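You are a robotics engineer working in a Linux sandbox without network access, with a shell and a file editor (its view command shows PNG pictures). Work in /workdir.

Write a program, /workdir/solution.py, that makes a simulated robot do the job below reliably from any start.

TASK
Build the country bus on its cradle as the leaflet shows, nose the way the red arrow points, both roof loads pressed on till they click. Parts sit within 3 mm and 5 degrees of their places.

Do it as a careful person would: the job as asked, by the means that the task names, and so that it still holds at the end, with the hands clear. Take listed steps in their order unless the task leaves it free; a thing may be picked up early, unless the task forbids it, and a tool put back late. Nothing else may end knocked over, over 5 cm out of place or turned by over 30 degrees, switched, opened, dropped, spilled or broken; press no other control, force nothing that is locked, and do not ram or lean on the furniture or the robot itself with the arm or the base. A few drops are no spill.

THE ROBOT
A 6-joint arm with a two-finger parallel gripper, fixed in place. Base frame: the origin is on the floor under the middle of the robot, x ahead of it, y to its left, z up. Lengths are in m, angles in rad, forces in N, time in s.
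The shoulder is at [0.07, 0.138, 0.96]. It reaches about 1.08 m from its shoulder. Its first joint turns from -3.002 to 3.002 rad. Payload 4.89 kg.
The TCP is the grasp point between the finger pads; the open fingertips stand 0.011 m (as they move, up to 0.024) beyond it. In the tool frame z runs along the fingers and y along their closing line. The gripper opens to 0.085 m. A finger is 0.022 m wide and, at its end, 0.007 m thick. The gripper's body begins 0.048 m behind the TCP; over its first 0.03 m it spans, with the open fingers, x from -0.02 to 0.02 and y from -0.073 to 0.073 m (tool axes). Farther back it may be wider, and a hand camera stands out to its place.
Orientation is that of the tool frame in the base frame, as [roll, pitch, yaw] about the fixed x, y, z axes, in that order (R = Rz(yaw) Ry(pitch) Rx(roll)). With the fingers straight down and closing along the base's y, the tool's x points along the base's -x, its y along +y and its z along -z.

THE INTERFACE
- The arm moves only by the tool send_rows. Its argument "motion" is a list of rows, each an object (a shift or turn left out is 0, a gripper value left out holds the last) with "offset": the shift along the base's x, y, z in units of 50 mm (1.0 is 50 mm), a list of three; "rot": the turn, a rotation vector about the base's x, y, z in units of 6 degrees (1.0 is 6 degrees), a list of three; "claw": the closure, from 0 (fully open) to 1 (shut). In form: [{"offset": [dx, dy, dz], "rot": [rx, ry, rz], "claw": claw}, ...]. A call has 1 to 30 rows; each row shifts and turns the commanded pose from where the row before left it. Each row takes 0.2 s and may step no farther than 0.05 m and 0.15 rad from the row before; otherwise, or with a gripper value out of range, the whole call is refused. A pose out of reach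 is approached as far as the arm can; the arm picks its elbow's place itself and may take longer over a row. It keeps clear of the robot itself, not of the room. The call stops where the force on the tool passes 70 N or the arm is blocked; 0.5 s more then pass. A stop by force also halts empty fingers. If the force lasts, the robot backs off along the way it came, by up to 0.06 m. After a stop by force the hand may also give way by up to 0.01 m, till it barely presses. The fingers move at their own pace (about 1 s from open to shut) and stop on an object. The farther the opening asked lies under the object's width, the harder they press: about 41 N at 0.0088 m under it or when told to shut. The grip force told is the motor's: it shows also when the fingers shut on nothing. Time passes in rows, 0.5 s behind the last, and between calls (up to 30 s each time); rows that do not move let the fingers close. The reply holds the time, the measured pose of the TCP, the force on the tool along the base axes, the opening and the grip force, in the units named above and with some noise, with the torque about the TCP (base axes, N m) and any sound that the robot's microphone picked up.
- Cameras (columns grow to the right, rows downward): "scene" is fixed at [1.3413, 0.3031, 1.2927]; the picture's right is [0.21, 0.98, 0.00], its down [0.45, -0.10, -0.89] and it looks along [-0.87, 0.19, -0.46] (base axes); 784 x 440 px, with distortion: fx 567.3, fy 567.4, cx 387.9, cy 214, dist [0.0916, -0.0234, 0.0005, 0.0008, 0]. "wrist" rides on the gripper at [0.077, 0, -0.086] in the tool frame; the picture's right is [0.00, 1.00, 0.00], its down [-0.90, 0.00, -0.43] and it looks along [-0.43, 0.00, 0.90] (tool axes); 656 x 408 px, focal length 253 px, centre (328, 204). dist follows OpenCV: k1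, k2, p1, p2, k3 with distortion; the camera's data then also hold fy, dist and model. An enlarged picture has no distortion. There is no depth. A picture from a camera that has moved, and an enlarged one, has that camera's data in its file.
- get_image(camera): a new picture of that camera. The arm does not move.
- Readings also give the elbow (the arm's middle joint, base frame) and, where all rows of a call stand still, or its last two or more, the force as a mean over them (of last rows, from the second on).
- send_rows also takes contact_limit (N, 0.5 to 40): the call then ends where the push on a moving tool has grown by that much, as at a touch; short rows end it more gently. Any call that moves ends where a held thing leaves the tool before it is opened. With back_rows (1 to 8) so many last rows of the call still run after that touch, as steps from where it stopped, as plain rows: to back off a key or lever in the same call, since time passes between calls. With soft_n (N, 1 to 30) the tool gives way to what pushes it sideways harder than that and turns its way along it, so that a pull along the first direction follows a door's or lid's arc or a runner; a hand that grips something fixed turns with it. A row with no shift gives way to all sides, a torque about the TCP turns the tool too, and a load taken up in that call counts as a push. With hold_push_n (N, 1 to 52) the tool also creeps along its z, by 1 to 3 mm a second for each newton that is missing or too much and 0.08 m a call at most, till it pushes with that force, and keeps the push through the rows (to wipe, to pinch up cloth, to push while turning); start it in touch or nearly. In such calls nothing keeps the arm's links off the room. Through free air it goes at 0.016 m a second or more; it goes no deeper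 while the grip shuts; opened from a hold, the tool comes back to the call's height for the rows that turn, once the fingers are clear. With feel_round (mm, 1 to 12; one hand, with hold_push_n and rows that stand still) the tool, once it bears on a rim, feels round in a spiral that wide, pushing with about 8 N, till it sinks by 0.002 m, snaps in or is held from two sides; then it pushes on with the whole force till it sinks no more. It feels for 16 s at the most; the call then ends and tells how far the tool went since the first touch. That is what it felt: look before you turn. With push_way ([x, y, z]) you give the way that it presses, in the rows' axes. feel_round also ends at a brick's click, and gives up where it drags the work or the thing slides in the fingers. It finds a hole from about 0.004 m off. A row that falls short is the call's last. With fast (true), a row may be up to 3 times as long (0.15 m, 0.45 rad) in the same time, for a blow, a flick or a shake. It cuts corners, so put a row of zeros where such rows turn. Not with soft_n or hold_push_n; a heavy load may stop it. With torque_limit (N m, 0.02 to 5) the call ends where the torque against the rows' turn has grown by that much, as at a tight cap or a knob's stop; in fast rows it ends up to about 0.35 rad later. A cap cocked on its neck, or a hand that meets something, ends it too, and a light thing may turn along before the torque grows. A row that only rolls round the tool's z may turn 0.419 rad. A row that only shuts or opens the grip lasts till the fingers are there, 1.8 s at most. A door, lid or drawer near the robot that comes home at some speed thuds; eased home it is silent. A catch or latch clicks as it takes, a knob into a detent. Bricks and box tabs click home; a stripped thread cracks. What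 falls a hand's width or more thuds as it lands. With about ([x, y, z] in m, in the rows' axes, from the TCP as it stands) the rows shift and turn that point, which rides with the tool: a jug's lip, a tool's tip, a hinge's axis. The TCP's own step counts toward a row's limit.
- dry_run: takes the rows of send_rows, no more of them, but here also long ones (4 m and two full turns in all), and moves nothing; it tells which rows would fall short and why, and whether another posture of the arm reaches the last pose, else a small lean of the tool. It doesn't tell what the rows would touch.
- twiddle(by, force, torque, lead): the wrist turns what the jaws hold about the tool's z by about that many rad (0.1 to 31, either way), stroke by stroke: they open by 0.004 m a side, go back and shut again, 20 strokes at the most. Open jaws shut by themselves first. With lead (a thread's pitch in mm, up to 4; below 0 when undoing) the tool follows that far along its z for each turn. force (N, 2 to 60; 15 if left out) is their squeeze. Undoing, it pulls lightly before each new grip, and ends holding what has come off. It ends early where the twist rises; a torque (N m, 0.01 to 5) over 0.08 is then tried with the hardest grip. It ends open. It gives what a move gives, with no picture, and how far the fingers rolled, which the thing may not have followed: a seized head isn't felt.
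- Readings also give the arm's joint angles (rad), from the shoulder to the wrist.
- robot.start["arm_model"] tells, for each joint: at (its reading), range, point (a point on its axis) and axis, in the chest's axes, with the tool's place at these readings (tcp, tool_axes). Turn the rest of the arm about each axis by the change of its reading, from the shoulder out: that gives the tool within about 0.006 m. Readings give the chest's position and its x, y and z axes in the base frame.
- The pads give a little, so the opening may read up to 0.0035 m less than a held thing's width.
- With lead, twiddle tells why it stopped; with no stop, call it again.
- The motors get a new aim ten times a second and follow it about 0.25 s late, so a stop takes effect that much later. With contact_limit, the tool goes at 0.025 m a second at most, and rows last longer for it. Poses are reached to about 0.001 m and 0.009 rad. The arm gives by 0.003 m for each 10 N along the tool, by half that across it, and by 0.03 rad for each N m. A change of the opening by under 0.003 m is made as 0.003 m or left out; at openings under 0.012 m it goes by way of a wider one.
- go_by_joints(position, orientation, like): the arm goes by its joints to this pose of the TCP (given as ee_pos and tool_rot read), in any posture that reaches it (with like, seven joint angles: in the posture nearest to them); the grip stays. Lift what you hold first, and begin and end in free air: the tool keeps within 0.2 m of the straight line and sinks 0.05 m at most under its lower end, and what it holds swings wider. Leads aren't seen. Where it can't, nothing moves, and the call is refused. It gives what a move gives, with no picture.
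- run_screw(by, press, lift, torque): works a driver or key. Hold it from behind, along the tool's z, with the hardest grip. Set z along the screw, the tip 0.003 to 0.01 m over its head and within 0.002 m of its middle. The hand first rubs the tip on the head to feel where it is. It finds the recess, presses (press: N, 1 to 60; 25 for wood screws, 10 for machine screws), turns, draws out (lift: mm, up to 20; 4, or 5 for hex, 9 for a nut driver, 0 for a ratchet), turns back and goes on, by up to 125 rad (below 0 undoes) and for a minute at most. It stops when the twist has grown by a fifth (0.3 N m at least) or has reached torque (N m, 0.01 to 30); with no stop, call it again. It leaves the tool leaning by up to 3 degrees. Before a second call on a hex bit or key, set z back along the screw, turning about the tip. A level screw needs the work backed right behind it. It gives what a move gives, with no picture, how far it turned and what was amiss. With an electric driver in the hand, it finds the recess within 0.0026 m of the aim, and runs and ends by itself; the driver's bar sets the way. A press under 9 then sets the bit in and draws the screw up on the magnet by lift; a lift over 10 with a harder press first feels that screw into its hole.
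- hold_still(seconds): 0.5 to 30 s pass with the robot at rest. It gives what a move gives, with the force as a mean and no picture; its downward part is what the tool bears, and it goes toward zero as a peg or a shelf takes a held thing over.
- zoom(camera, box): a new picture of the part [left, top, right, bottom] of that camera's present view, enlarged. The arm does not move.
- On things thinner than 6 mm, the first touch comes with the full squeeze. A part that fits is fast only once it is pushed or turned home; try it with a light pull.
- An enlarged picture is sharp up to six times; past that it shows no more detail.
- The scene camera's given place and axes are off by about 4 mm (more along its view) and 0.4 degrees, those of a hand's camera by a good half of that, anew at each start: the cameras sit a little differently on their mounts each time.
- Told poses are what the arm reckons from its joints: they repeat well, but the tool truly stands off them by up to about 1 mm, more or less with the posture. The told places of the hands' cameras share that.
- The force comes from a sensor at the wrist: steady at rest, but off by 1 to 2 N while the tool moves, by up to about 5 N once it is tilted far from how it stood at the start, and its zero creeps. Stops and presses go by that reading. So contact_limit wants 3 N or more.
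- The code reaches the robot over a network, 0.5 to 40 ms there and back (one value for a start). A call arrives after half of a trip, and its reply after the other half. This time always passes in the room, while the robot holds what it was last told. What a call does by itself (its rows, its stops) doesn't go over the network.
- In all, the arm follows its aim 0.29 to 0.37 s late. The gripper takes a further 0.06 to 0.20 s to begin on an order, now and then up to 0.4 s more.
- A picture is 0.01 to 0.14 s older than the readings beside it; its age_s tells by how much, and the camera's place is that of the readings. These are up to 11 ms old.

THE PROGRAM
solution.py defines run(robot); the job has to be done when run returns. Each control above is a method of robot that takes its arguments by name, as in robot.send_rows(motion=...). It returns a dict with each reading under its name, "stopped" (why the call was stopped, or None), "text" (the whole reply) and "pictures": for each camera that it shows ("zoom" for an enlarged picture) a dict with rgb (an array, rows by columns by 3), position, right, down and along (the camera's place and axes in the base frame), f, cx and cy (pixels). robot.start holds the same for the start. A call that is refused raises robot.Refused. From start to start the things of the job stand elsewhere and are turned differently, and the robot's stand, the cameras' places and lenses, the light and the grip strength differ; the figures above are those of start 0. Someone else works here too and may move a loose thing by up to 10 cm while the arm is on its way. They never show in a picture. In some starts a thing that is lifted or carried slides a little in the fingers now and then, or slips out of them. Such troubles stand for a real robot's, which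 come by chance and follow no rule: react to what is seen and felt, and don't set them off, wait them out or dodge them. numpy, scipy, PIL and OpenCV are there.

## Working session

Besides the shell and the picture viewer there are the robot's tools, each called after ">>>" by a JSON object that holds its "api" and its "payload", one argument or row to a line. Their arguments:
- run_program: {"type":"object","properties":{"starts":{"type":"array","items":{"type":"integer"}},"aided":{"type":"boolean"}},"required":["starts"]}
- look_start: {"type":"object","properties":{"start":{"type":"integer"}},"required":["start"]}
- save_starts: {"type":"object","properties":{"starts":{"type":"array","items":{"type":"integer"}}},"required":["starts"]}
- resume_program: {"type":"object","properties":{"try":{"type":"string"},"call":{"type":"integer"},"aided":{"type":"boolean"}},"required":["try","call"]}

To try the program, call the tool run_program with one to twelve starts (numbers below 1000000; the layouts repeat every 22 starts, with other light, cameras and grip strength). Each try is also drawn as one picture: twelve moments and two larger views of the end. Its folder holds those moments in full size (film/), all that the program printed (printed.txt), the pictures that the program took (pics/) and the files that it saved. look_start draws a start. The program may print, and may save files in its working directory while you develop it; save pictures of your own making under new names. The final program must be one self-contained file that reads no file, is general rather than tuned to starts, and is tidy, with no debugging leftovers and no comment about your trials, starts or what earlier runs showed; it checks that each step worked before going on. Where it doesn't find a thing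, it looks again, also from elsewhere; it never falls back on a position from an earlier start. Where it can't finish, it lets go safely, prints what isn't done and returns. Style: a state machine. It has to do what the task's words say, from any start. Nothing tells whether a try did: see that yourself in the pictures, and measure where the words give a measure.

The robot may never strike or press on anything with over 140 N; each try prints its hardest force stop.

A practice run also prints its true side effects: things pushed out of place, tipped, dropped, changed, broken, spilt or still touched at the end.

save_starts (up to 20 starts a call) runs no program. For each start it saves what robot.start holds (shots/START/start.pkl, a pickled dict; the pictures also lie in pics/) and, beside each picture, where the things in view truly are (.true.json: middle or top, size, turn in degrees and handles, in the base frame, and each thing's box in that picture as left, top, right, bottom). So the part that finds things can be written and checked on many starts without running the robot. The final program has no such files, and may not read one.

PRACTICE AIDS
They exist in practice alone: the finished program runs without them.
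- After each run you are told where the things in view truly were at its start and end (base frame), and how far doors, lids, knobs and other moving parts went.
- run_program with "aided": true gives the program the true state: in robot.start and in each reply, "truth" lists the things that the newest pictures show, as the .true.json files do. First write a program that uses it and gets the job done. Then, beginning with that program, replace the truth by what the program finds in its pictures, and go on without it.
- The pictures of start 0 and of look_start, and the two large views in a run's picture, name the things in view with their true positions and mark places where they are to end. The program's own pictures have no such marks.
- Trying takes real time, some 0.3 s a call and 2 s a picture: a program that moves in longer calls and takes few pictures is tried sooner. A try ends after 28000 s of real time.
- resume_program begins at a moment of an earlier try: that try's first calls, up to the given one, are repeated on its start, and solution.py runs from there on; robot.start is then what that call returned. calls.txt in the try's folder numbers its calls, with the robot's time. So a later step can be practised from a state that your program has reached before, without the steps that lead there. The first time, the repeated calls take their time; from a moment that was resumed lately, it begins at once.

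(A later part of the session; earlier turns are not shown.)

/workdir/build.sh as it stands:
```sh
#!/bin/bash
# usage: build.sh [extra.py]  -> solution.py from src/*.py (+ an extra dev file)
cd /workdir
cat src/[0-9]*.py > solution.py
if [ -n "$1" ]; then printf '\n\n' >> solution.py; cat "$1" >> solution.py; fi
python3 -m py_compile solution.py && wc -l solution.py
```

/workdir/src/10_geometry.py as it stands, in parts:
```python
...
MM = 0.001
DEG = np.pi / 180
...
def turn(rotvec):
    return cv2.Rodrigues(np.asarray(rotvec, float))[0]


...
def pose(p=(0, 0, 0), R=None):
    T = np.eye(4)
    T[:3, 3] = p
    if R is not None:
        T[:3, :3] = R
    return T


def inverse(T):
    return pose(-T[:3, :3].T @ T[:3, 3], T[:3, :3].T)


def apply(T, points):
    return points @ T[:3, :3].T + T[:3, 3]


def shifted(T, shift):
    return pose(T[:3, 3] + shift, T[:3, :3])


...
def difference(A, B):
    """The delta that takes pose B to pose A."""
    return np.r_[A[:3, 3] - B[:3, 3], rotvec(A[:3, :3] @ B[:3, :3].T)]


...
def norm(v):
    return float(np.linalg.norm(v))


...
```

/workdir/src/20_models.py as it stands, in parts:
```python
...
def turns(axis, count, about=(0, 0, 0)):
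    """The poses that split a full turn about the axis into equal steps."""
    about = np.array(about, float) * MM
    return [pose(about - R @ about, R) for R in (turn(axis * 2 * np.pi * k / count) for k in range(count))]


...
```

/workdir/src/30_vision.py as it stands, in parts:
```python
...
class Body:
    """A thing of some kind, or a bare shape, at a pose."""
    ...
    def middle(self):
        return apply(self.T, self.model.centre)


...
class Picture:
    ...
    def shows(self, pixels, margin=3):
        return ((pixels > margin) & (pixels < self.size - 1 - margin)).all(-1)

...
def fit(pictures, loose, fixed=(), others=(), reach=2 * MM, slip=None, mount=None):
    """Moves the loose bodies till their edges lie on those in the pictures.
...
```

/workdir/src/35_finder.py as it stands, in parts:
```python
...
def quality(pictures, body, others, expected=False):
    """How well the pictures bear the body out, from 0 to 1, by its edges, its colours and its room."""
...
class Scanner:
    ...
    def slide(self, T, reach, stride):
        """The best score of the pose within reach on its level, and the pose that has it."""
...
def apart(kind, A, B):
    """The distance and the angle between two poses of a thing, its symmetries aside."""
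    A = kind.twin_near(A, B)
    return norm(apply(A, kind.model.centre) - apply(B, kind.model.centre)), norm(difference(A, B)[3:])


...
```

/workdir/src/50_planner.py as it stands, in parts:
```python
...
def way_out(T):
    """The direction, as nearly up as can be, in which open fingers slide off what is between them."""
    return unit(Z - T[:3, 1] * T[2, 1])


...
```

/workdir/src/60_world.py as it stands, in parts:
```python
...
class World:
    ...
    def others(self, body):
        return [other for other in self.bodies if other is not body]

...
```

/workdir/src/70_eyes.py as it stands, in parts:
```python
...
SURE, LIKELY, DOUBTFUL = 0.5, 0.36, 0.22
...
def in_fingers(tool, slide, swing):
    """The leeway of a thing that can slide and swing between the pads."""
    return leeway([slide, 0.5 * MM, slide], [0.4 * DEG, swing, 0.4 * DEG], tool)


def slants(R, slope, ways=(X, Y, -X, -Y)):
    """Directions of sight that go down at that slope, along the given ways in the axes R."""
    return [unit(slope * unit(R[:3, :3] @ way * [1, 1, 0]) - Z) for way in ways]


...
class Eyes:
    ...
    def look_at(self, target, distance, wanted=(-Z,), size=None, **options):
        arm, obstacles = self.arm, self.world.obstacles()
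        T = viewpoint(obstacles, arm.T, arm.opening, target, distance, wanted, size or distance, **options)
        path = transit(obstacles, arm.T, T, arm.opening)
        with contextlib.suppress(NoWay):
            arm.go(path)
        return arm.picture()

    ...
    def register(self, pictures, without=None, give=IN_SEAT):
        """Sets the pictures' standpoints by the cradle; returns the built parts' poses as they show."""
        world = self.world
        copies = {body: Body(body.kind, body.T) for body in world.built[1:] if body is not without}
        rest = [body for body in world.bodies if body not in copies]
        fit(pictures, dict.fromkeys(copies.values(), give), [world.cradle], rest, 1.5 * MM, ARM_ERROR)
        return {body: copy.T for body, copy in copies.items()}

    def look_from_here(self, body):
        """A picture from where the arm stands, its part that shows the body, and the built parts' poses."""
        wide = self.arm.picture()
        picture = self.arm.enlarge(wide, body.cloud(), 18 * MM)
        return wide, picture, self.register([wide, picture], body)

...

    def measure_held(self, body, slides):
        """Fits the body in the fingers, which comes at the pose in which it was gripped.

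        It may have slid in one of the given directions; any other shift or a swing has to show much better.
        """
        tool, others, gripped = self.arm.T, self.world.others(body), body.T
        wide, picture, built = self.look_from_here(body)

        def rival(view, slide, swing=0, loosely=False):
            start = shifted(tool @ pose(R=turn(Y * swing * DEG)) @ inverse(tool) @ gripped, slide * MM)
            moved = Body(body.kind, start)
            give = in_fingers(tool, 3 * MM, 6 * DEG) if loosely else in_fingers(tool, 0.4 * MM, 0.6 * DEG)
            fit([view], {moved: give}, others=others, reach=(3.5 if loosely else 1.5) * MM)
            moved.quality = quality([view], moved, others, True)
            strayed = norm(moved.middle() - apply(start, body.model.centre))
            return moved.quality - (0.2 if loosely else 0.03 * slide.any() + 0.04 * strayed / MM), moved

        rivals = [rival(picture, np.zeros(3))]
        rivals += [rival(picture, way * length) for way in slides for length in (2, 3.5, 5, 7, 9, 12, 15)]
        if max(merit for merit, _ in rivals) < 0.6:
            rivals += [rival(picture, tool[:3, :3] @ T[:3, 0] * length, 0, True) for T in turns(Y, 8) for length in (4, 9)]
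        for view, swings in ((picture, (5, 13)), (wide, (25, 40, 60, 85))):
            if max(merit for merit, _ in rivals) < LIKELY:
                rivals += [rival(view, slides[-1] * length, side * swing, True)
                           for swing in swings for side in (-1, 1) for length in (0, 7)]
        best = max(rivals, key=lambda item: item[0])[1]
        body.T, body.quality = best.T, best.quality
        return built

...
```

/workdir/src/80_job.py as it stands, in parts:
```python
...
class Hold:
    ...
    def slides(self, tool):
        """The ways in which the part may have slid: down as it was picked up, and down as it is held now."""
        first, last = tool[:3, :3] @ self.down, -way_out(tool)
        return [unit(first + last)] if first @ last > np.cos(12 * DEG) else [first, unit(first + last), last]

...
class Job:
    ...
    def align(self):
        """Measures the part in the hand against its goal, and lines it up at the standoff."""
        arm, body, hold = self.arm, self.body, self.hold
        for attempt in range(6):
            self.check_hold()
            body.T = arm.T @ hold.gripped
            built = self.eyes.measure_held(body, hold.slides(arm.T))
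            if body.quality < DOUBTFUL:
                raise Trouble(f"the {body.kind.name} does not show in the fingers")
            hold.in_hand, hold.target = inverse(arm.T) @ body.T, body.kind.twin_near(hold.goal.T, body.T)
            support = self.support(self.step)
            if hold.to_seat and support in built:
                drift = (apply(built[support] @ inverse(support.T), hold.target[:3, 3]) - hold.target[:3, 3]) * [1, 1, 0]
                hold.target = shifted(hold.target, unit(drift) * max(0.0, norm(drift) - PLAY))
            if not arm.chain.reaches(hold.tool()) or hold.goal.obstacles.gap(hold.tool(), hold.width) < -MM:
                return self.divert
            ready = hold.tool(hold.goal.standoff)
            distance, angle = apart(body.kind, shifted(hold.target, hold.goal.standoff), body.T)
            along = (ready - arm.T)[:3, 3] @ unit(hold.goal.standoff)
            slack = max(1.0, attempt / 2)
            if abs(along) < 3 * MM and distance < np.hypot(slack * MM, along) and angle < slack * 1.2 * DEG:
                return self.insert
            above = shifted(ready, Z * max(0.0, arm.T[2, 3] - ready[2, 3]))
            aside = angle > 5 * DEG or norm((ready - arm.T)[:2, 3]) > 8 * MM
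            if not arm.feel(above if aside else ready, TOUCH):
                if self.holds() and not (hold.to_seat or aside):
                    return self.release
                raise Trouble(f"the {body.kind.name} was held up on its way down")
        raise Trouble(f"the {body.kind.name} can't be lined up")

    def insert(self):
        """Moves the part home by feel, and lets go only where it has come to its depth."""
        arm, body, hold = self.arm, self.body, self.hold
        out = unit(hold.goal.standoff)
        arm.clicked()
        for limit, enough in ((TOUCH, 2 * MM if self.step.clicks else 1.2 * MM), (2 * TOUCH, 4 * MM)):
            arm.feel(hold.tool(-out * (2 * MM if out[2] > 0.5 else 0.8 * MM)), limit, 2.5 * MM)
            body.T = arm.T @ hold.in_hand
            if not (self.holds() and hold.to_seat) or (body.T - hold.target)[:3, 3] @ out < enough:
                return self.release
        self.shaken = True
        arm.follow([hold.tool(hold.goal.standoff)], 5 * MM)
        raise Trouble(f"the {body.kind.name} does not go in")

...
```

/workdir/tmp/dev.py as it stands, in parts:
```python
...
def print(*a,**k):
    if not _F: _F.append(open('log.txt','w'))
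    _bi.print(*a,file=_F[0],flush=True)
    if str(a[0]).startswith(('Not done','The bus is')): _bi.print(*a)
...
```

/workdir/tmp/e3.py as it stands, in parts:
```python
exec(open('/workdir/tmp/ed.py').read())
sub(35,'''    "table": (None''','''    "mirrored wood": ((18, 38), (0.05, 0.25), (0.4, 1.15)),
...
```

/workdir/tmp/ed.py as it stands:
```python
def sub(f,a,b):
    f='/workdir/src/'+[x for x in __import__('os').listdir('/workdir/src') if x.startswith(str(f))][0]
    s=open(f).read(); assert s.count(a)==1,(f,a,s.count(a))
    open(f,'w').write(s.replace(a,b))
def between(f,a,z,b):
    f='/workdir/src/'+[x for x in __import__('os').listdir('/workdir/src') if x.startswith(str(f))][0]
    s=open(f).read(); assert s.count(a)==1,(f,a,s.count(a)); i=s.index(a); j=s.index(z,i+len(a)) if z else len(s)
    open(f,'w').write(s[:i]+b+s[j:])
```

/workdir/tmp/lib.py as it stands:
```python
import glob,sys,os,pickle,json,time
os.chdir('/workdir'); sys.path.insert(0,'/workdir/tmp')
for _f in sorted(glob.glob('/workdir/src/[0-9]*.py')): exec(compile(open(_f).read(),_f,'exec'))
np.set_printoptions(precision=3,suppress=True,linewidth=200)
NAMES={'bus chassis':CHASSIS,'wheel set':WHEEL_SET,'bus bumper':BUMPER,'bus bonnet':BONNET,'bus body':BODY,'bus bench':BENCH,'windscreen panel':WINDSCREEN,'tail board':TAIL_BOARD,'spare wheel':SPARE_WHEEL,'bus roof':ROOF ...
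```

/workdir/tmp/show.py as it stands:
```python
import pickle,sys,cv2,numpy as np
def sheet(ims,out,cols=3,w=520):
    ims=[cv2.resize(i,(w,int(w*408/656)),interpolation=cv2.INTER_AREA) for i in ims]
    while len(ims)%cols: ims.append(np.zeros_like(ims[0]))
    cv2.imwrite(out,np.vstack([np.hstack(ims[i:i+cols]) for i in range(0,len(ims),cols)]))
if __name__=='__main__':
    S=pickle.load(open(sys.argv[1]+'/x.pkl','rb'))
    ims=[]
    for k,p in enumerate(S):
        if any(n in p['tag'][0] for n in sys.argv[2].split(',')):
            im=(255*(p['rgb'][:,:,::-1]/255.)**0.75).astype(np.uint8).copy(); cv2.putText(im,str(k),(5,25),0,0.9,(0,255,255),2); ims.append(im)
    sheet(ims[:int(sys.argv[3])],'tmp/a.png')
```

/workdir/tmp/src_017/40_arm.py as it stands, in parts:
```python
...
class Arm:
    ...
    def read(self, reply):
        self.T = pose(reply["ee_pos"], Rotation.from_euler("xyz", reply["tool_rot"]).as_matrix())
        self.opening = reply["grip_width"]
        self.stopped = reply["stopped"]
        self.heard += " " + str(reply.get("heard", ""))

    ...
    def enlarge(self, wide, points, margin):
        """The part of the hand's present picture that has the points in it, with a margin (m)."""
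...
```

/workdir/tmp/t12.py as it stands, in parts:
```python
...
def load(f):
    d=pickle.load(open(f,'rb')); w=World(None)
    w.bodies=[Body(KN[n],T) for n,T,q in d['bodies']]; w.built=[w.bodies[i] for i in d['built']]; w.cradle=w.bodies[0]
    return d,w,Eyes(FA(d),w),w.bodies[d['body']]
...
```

```bash
cd /workdir && export OMP_NUM_THREADS=1 && cat > tmp/t25.py <<'EOF'
exec(open('/workdir/tmp/t12.py').read().split("if __name__")[0])
fs=sorted(glob.glob('runs/01[78]_start*/snap/*_held.pkl'))[int(sys.argv[1])::int(sys.argv[2])]; n=0; t0=time.time()
for f in fs:
    d,w,e,b=load(f); T=d['T']; dn=-way_out(T); b.T=T@d['ih']; g=b.T.copy()
    e.measure_held(b,[dn]); x=difference(inverse(T)@b.T,d['ih']); mid=(apply(inverse(T)@b.T,b.model.centre)-apply(d['ih'],b.model.centre))/MM
    off=np.cross(b.middle()-apply(g,b.model.centre),dn); n+=1
    if norm(off)>1.6*MM or abs(x[4])>1.5*DEG or b.quality<0.45:
        L=[l for l in open(os.path.dirname(f)[:-4]+'log.txt') if f'#{int(f[-13:-9])}]   held' in l][0].split('held')[1].split('slip')[0]
        print(f[14:17],f[-13:-9],f'{d["kind"]:11s} w{d["opening"]*1e3:2.0f} q{b.quality:.2f} {mid[0]:5.1f} {mid[1]:4.1f} {mid[2]:5.1f} r{x[4]/DEG:5.1f} | was',' '.join(L.split()),flush=True)
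print(n,time.time()-t0)
EOF
(python3 tmp/t25.py 0 2 > tmp/o1.txt &  python3 tmp/t25.py 1 2 > tmp/o2.txt; wait); sort tmp/o1.txt tmp/o2.txt
```

```text
109 0396 windscreen  w46 q0.36  -0.0  0.2  -0.0 r -0.1 | was q 0.36 [ 0.03 0.05 -0.03 -0.19 -0.06 0.03]
109 0399 windscreen  w46 q0.36  -0.0  0.0  -0.0 r -0.1 | was q 0.37 [ 0.1 -0.05 0. -0.11 -0.08 -0.03]
109 0415 windscreen  w46 q0.86  -1.2  0.2   1.4 r -2.5 | was q 0.85 [-2.27 0.39 2.48 -0.21 -1.33 0.14]
111 0323 body        w30 q0.39   0.1 -0.1   0.2 r  0.1 | was q 0.44 [ 0.16 -0.1 0.31 -0.33 0.11 0.38]
111 0326 body        w30 q0.41  -0.2  0.0   0.0 r  0.1 | was q 0.45 [-0.1 0.02 0.14 -0.32 0.09 0.44]
112 0269 body        w58 q0.75  -0.5 -0.7   4.5 r  3.4 | was q 0.76 [ 0.4 -0.7 4.49 -0.18 3.42 -0.07]
112 0272 body        w58 q0.78  -0.4 -0.9   4.2 r  3.4 | was q 0.79 [ 0.45 -0.88 4.27 -0.13 3.37 -0.03]
112 0275 body        w58 q0.66  -0.6 -0.7   4.5 r  3.4 | was q 0.67 [ 0.27 -0.64 4.57 -0.17 3.43 -0.11]
112 0612 churn       w24 q0.76  -1.6 -0.0   6.8 r  5.4 | was q 0.56 [ 1.54 -0.18 3.37 -0.04 0.08 0.1 ]
112 0615 churn       w24 q0.43   3.5  0.3   1.4 r  0.1 | was q 0.54 [ 1.56 -0.06 4.12 -0.01 -0.09 0.04]
114 0588 sack        w36 q0.43  -0.8 -0.1  -0.4 r  0.3 | was q 0.43 [-0.72 -0.12 -0.39 0.04 0.3 -0.01]
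114 0591 sack        w36 q0.42  -0.6 -0.2  -0.4 r  0.2 | was q 0.43 [-0.57 -0.17 -0.45 0.02 0.25 -0. ]
116 0428 bench       w46 q0.76  -0.7  1.0   0.6 r -1.5 | was q 0.78 [-0.25 1.17 0.36 0.2 -1.55 -0.23]
116 0431 bench       w46 q0.80  -1.1  1.0   1.3 r -1.7 | was q 0.80 [-1.02 1.03 1.63 0.02 -1.27 -0.12]
116 0434 bench       w46 q0.77  -0.8  1.0   0.6 r -1.5 | was q 0.81 [-0.76 1.05 1.43 0. -1.39 -0.07]
116 0437 bench       w46 q0.76  -0.7  1.2   0.7 r -1.5 | was q 0.83 [-0.93 1.19 1.61 0.04 -1.06 -0.16]
117 0240 bumper      w 9 q0.59   0.6  0.2  -1.9 r  1.9 | was q 0.55 [-0.47 0.14 -0.48 0.03 1.09 0.02]
117 0243 bumper      w 9 q0.69   0.5  0.2  -1.9 r  2.0 | was q 0.38 [-0.09 0.25 -0.13 0.03 -0.03 0.11]
117 0488 tail board  w46 q0.73  -4.1 -0.1   4.0 r -4.2 | was q 0.60 [-5.53 -0.17 4.63 -0.01 -0.1 0.05]
117 0491 tail board  w46 q0.77  -4.2 -0.1   4.3 r -3.5 | was q 0.62 [-5.27 -0.17 4.78 0.02 -0.23 0.04]
117 0620 churn       w25 q0.74   0.2 -0.0  -1.8 r  5.3 | was q 0.46 [-1.29 0.37 3.27 0. -0.02 -0.01]
117 0623 churn       w25 q0.74   0.9  0.2  -2.4 r  5.3 | was q 0.42 [-1.13 0.03 3.39 0.01 0.1 -0.02]
117 0630 churn       w24 q0.76   1.3  0.3  -5.9 r  1.7 | was q 0.76 [ 1.41 0.22 -6.46 0.09 2.36 -0.23]
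117 0633 churn       w24 q0.78   1.3  0.3  -6.0 r  1.8 | was q 0.77 [ 1.38 0.28 -6.5 0.1 2.4 -0.26]
117 0636 churn       w24 q0.72   1.0  0.0  -5.8 r  1.7 | was q 0.34 [ 3.3 0.11 1. -0. -0.01 0. ]
117 0639 churn       w24 q0.70   1.1  0.2  -6.0 r  2.1 | was q 0.69 [ 1.32 0.14 -6.58 0.06 2.16 -0.21]
117 0642 churn       w24 q0.74   0.8  0.2  -5.4 r  1.8 | was q 0.72 [ 1.35 0.1 -6.7 0.09 3.43 -0.2 ]
140 76.67753481864929
140 79.08964991569519
```

```bash
cd /workdir && export OMP_NUM_THREADS=1 && cat > tmp/t26.py <<'EOF'
exec(open('/workdir/tmp/t12.py').read().split("if __name__")[0])
fs=sorted(glob.glob('runs/01[678]_start*/snap/*_held.pkl'))[int(sys.argv[1])::int(sys.argv[2])]
for f in fs:
    d,w,e,b=load(f); T=d['T']; dn=-way_out(T); b.T=T@d['ih']; g=b.T.copy(); others=w.others(b)
    wide,pic,_=e.look_from_here(b)
    def rival(slide,loose):
        m=Body(b.kind,shifted(g,slide*MM)); st=m.middle()
        fit([pic],{m:in_fingers(T,3*MM,6*DEG) if loose else in_fingers(T,.4*MM,.6*DEG)},others=others,reach=(3.5 if loose else 1.5)*MM)
        m.quality=quality([pic],m,others,True); return m.quality-(0 if loose else .03*slide.any()+.04*norm(m.middle()-st)/MM),m
    A=max([rival(dn*l,0) for l in (0,2,3.5,5,7,9)],key=lambda r:r[0])
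    if A[0]>0.72: continue
    L=max([rival(T[:3,:3]@U[:3,0]*l,1) for U in turns(Y,8) for l in (4,9)],key=lambda r:r[0])
    def s(m):
        x=difference(inverse(T)@m.T,d['ih']); mid=(apply(inverse(T)@m.T,b.model.centre)-apply(d['ih'],b.model.centre))/MM; return f'{mid[0]:5.1f} {mid[2]:5.1f} r{x[4]/DEG:5.1f}'
    dist,ang=apart(b.kind,A[1].T,L[1].T)
    if L[0]-A[0]>0.07 and (dist>1.2*MM or ang>2*DEG): print(f[14:17],f[-13:-9],f'{d["kind"]:11s} w{d["opening"]*1e3:2.0f} A {A[0]:.2f}',s(A[1]),f'| L {L[0]:.2f}',s(L[1]),f'gain {L[0]-A[0]:.2f}',flush=True)
EOF
(python3 tmp/t26.py 0 2 > tmp/o1.txt &  python3 tmp/t26.py 1 2 > tmp/o2.txt; wait); sort tmp/o1.txt tmp/o2.txt
```

```text
104 0273 bench       w 6 A 0.66  -0.1   1.7 r  0.3 | L 0.74   0.5   0.5 r  0.5 gain 0.08
106 0407 spare wheel w32 A 0.65  -0.5  -0.5 r  0.4 | L 0.73   0.5  -2.0 r -0.0 gain 0.08
106 0410 spare wheel w32 A 0.38  -0.7  -0.6 r  0.3 | L 0.60   0.6  -2.6 r -0.5 gain 0.21
106 0413 spare wheel w32 A 0.47  -0.6  -0.5 r  0.2 | L 0.62   0.5  -2.2 r -0.6 gain 0.14
109 0313 bench       w46 A 0.71  -0.1  -0.1 r  0.2 | L 0.81   0.2  -1.1 r  2.5 gain 0.10
109 0415 windscreen  w46 A 0.49   0.8   2.1 r  0.6 | L 0.86  -1.2   1.4 r -2.5 gain 0.37
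109 0418 windscreen  w46 A 0.37   2.0   3.6 r  0.4 | L 0.56   1.3   1.0 r  6.2 gain 0.18
112 0228 bumper      w56 A 0.68   0.4   0.3 r -0.0 | L 0.75  -0.9   1.8 r -0.1 gain 0.07
112 0612 churn       w24 A 0.34   3.4   1.4 r  0.1 | L 0.76  -1.6   6.8 r  5.4 gain 0.41
112 0615 churn       w24 A 0.38   3.5   1.4 r  0.1 | L 0.49   0.7   7.9 r  7.1 gain 0.11
117 0240 bumper      w 9 A 0.28  -0.1  -0.1 r -0.0 | L 0.59   0.6  -1.9 r  1.9 gain 0.31
117 0243 bumper      w 9 A 0.40  -0.1  -0.1 r  0.0 | L 0.69   0.5  -1.9 r  2.0 gain 0.29
117 0246 bumper      w 9 A 0.59  -0.4  -0.1 r  0.4 | L 0.68   0.7  -1.8 r  2.0 gain 0.08
117 0488 tail board  w46 A 0.19  -0.6  -0.3 r  0.1 | L 0.73  -4.1   4.0 r -4.2 gain 0.54
117 0491 tail board  w46 A 0.24  -1.0   0.4 r  0.6 | L 0.77  -4.2   4.3 r -3.5 gain 0.53
117 0620 churn       w25 A 0.34  -0.6  -0.7 r -0.2 | L 0.74   0.2  -1.8 r  5.3 gain 0.40
117 0623 churn       w25 A 0.34   1.8   0.6 r  0.0 | L 0.74   0.9  -2.4 r  5.3 gain 0.40
117 0630 churn       w24 A 0.27   6.6   2.3 r -0.0 | L 0.76   1.3  -5.9 r  1.7 gain 0.49
117 0633 churn       w24 A 0.24   8.5   2.6 r -0.1 | L 0.78   1.3  -6.0 r  1.8 gain 0.54
117 0636 churn       w24 A 0.33   3.4   1.0 r -0.0 | L 0.72   1.0  -5.8 r  1.7 gain 0.39
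117 0639 churn       w24 A 0.23   1.7   0.5 r -0.1 | L 0.55   3.1  -7.9 r-11.9 gain 0.31
117 0642 churn       w24 A 0.30  -0.3  -0.3 r -0.1 | L 0.74   0.8  -5.4 r  1.8 gain 0.44
```

```bash
cd /workdir && export OMP_NUM_THREADS=1 && cat > tmp/e4.py <<'EOF'
exec(open('/workdir/tmp/ed.py').read())
between(70,'    def measure_held(self','        best = max(rivals, key=lambda item: item[0])[1]','''    def measure_held(self, body, gripped, slides):
        """Fits the body in the fingers, from where it was last seen and from where it was gripped.

        It may have slid in one of the given directions; any other shift or a swing has to show much better.
        """
        tool, others = self.arm.T, self.world.others(body)
        wide, picture, built = self.look_from_here(body)

        def rival(start, oddness, view=picture):
            moved, loosely = Body(body.kind, start), oddness > 0.1
            give = in_fingers(tool, 3 * MM, 6 * DEG) if loosely else in_fingers(tool, 0.4 * MM, 0.6 * DEG)
            fit([view], {moved: give}, others=others, reach=(3.5 if loosely else 1.5) * MM)
            moved.quality = quality([view], moved, others, True)
            strayed = 0.0 if loosely else norm(moved.middle() - apply(start, body.model.centre))
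            return moved.quality - oddness - 0.04 * strayed / MM, moved

        rivals = [rival(gripped, 0.0), rival(body.T, 0.03)]
        rivals += [rival(shifted(gripped, way * length * MM), 0.03) for way in slides for length in (2, 3.5, 5, 7, 9, 12, 15)]
        if max(merit for merit, _ in rivals) < 0.65:
            rivals += [rival(shifted(gripped, (tool @ T)[:3, 0] * length * MM), 0.12) for T in turns(Y, 8) for length in (4, 9)]
        for view, swings in ((picture, (5, 13)), (wide, (25, 40, 60, 85))):
            if max(merit for merit, _ in rivals) < LIKELY:
                swung = [tool @ pose(R=turn(side * Y * swing * DEG)) @ inverse(tool) @ gripped for swing in swings for side in (-1, 1)]
                rivals += [rival(shifted(T, slides[-1] * length * MM), 0.2, view) for T in swung for length in (0, 7)]
''')
sub(80,'''            body.T = arm.T @ hold.gripped
            built = self.eyes.measure_held(body, hold.slides(arm.T))''','''            body.T = arm.T @ hold.in_hand
            built = self.eyes.measure_held(body, arm.T @ hold.gripped, hold.slides(arm.T))''')
EOF
python3 tmp/e4.py; sed -i 's/e.measure_held(b,\[dn\])/e.measure_held(b,b.T,[dn])/' tmp/t12.py tmp/t25.py; for s in 112 113 116; do grep -E "spare" runs/018_start$s/log.txt | tail -3 | cut -c1-140; done; grep -B3 -A8 "pick TROUBLE" runs/018_start116/log.txt | cut -c1-150
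```

```text
[ 788.9 #547] insert spare wheel -> release cpu 0.0 [ 0.84  0.36  0.19  0.07  0.1  -0.2 ]
[ 792.2 #551] verify spare wheel -> accept cpu 0.4 [ 0.54 -0.47 -0.7   0.   -0.18 -0.02] q 0.89
The spare wheel is in place.
[ 710.2 #502] insert spare wheel -> release cpu 0.0 [ 0.62  0.44 -0.44 -0.28  0.34 -0.08]
[ 713.5 #506] verify spare wheel -> accept cpu 0.4 [ 0.41  0.08 -0.64 -0.    0.06  0.03] q 0.88
The spare wheel is in place.
[ 865.5 #580] insert spare wheel -> release cpu 0.0 [ 0.59  0.41 -0.62  0.26  0.11  0.14]
[ 868.8 #584] verify spare wheel -> accept cpu 0.4 [ 0.29  0.21 -0.99  0.    0.1   0.05] q 0.85
The spare wheel is in place.
The bonnet is in place.
[ 460.5 #340]   inspect body True q 0.68 [694.62 488.77 755.18] up [-0.    0.01  1.  ] cpu 0.7
[ 460.5 #340] plan body -> pick cpu 0.5 w58 c0.0+0.0+0.0 lean 1>0 open 72 seat=True
[ 472.8 #344] pick TROUBLE the body is not where it was
pick: the body is not where it was
[ 474.8 #345] recover body -> find cpu 0.0 
[ 477.2 #348]   inspect body True q 0.72 [652.56 447.75 755.33] up [0.   0.01 1.  ] cpu 0.6
[ 477.2 #348] plan body -> pick cpu 0.1 w58 c0.0+0.0+0.0 lean 0>0 open 72 seat=True
[ 486.1 #354] pick body -> carry cpu 0.1 opening 57.9 of 58.0
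[ 497.6 #358]   held q 0.63 [ 0.32  0.21 -0.29 -0.14  0.05 -0.01] slip [0.02 0.09 0.05] cpu 0.6
[ 501.1 #361]   held q 0.68 [ 0.09  0.08  0.03 -0.11  0.09  0.01] slip [-0.05  0.15  0.05] cpu 0.7
[ 503.9 #362]    stop: row 7: touch 5.0 F [0.2 0.4 1. ] w 0.0579 
--
The roof is in place.
[ 902.6 #607]   inspect sack True q 0.77 [390.64 552.09 755.74] up [-0.  0.  1.] cpu 0.5
[ 902.6 #607] plan sack -> pick cpu 1.3 w36 c0.2+0.3+0.0 lean 0>0 open 50 seat=True
[ 914.9 #611] pick TROUBLE the sack is not where it was
pick: the sack is not where it was
[ 916.9 #612] recover sack -> find cpu 0.0 
[ 924.1 #618]   inspect sack True q 0.51 [391.87 551.89 757.75] up [ 0.01 -0.01  1.  ] cpu 2.4
[ 924.1 #618] plan sack -> pick cpu 1.2 w36 c0.2+0.2+0.0 lean 1>0 open 50 seat=True
[ 937.7 #624] pick sack -> carry cpu 0.2 opening 35.5 of 36.0
[ 946.5 #628]   held q 0.72 [-0.16  0.31  0.18  0.   -0.22 -0.  ] slip [-0.1   0.12 -0.02] cpu 0.6
[ 949.2 #631]   held q 0.71 [-0.14 -0.    0.17 -0.02 -0.2  -0.  ] slip [-0.05  0.11 -0.02] cpu 0.6
[ 952.1 #632]    stop: row 8: touch 5.0 F [-0.1  0.  -1. ] w 0.0355 ['heard: snap']
```

```bash
cd /workdir && for s in 112 113 114 116 117; do echo $s $(tail -22 runs/018_start$s/log.txt | grep "  review" | awk '{print $4,$NF}' | tr '\n' ' ' ); done; grep "  review" runs/018_start112/log.txt | tail -14 | cut -c1-110; python3 - <<'EOF'
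import glob,cv2,sys,os
sys.path.insert(0,'tmp')
from show import sheet
ims=[]
for s in (112,113):
    fs=sorted(glob.glob(f'runs/018_start{s}/pics/*_zoom.json'),key=lambda f:int(os.path.basename(f).split('_')[0]))
    ims+=[cv2.imread(f[:-4]+'png')[::-1,::-1].copy() for f in (fs[-5:-2] if s==112 else fs[-3:])]
sheet(ims,'tmp/a.png',3,500)
EOF
```

```text
112 review 0.50 review 0.46 review 0.47 review 0.77 review 0.45 review 0.47 review 0.40 review 0.46 review 0.41 review 0.62 review 0.79 review 0.72 review 0.65
113 review 0.39 review 0.45 review 0.42 review 0.72 review 0.42 review 0.40 review 0.30 review 0.36 review 0.43 review 0.50 review 0.68 review 0.70 review 0.57
114 wheel 0.42 wheel 0.44 bumper 0.48 bonnet 0.70 body 0.37 bench 0.28 bench 0.30 bench 0.26 tail 0.40 windscreen 0.49 roof 0.73 sack 0.66 churn 0.58
116 wheel 0.46 wheel 0.50 bumper 0.52 bonnet 0.77 body 0.46 bench 0.46 bench 0.37 bench 0.42 tail 0.35 windscreen 0.63 roof 0.77 sack 0.70 churn 0.64
117 review 0.45 review 0.41 review 0.42 review 0.66 review 0.42 review 0.32 review 0.28 review 0.32 review 0.38 review 0.52 review 0.68 review 0.57 review 0.66
[ 409.6 #306]   review body [ 0.93 -0.34  0.2  -0.16  0.09  0.23] q 0.74
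[ 941.2 #641]   review wheel set [-1.53 -1.85 -0.53 -0.24  0.   -0.11] q 0.50
[ 941.2 #641]   review wheel set [-0.82 -0.6  -0.38 -0.23  0.   -0.02] q 0.46
[ 941.2 #641]   review bumper [-0.13 -0.08  0.77  0.81  1.78 -0.06] q 0.47
[ 941.2 #641]   review bonnet [-1.59 -0.61 -0.21  0.26  0.14  0.07] q 0.77
[ 941.2 #641]   review body [-0.58 -0.03  0.31  0.26  0.07  0.18] q 0.45
[ 941.2 #641]   review bench [-0.47 -0.67 -0.13 -0.52  0.07  0.97] q 0.47
[ 941.2 #641]   review bench [-0.55 -0.44 -0.75 -1.22 -0.15  1.47] q 0.40
[ 941.2 #641]   review bench [-0.46 -0.47 -0.89 -1.58 -0.42  0.59] q 0.46
[ 941.2 #641]   review tail board [-0.79  0.24 -0.5   0.37  0.42 -0.14] q 0.41
[ 941.2 #641]   review windscreen [-0.28  0.72 -0.37  0.22 -0.    0.17] q 0.62
[ 941.2 #641]   review roof [-0.36  0.85 -0.39 -0.16  0.1   0.37] q 0.79
[ 941.2 #641]   review sack [-0.3   0.59  0.56 -0.18  0.11  0.  ] q 0.72
[ 941.2 #641]   review churn [-0.26  1.03 -0.13 -0.12 -0.01 -0.  ] q 0.65
```

View /workdir/tmp/a.png

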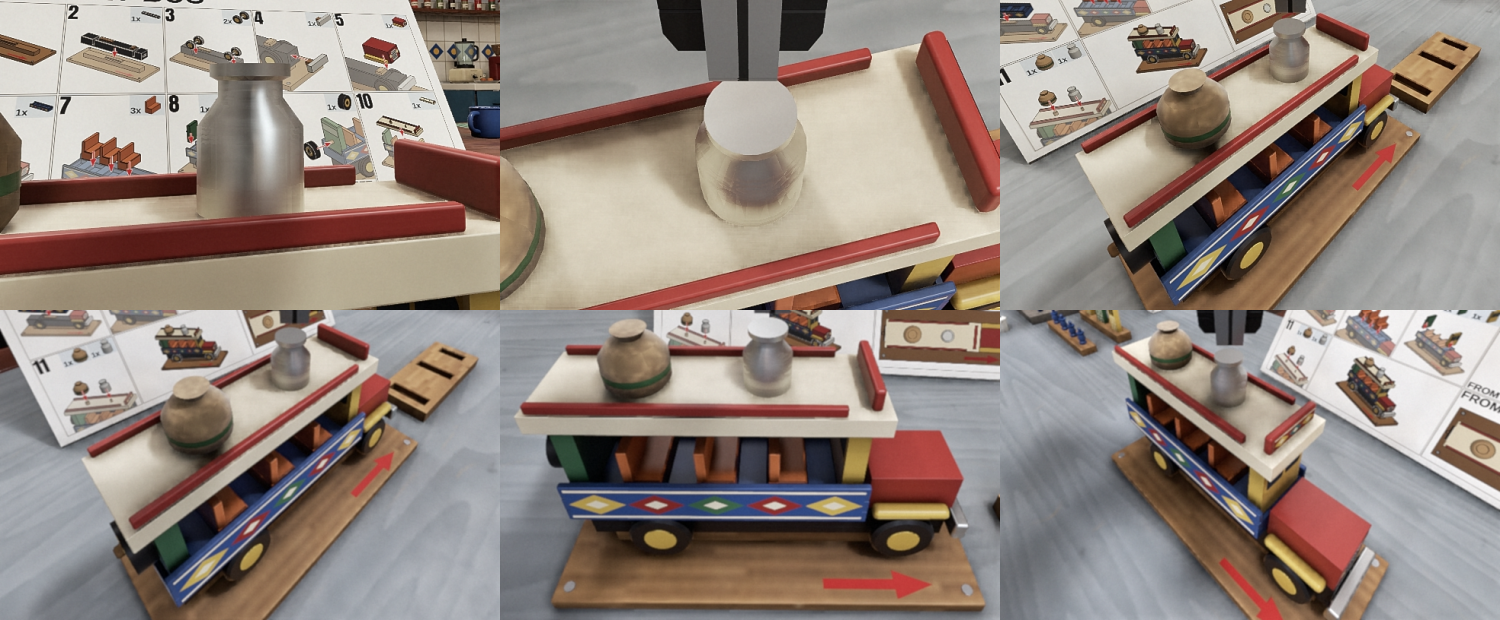

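```bash
cd /workdir && cat > tmp/e5.py <<'EOF'
exec(open('/workdir/tmp/ed.py').read())
between(70,'        """Looks at the bus from three sides;','        for body, T in self.register(pictures, give','''        """Looks at the bus from several sides; returns each built part that is in sight, with how it shows."""
        world, pictures, shown = self.world, [], []
        middle, cloud = apply(world.cradle.T, 70 * MM * Z), np.vstack([body.cloud() for body in world.built])
        side = Y * np.sign(world.cradle.T[:3, 1] @ (middle - self.arm.chain.base))
        for way in slants(world.cradle.T, 1.4, [X]) + slants(world.cradle.T, 1.0, (side + X, side, side - X)):
            with contextlib.suppress(NoWay):
                pictures.append(self.arm.enlarge(self.look_at(middle, 0.27, [way], 0.14), cloud, 5 * MM))
''')
EOF
python3 tmp/e5.py && ./build.sh tmp/dev.py
```

```text
2617 solution.py
```

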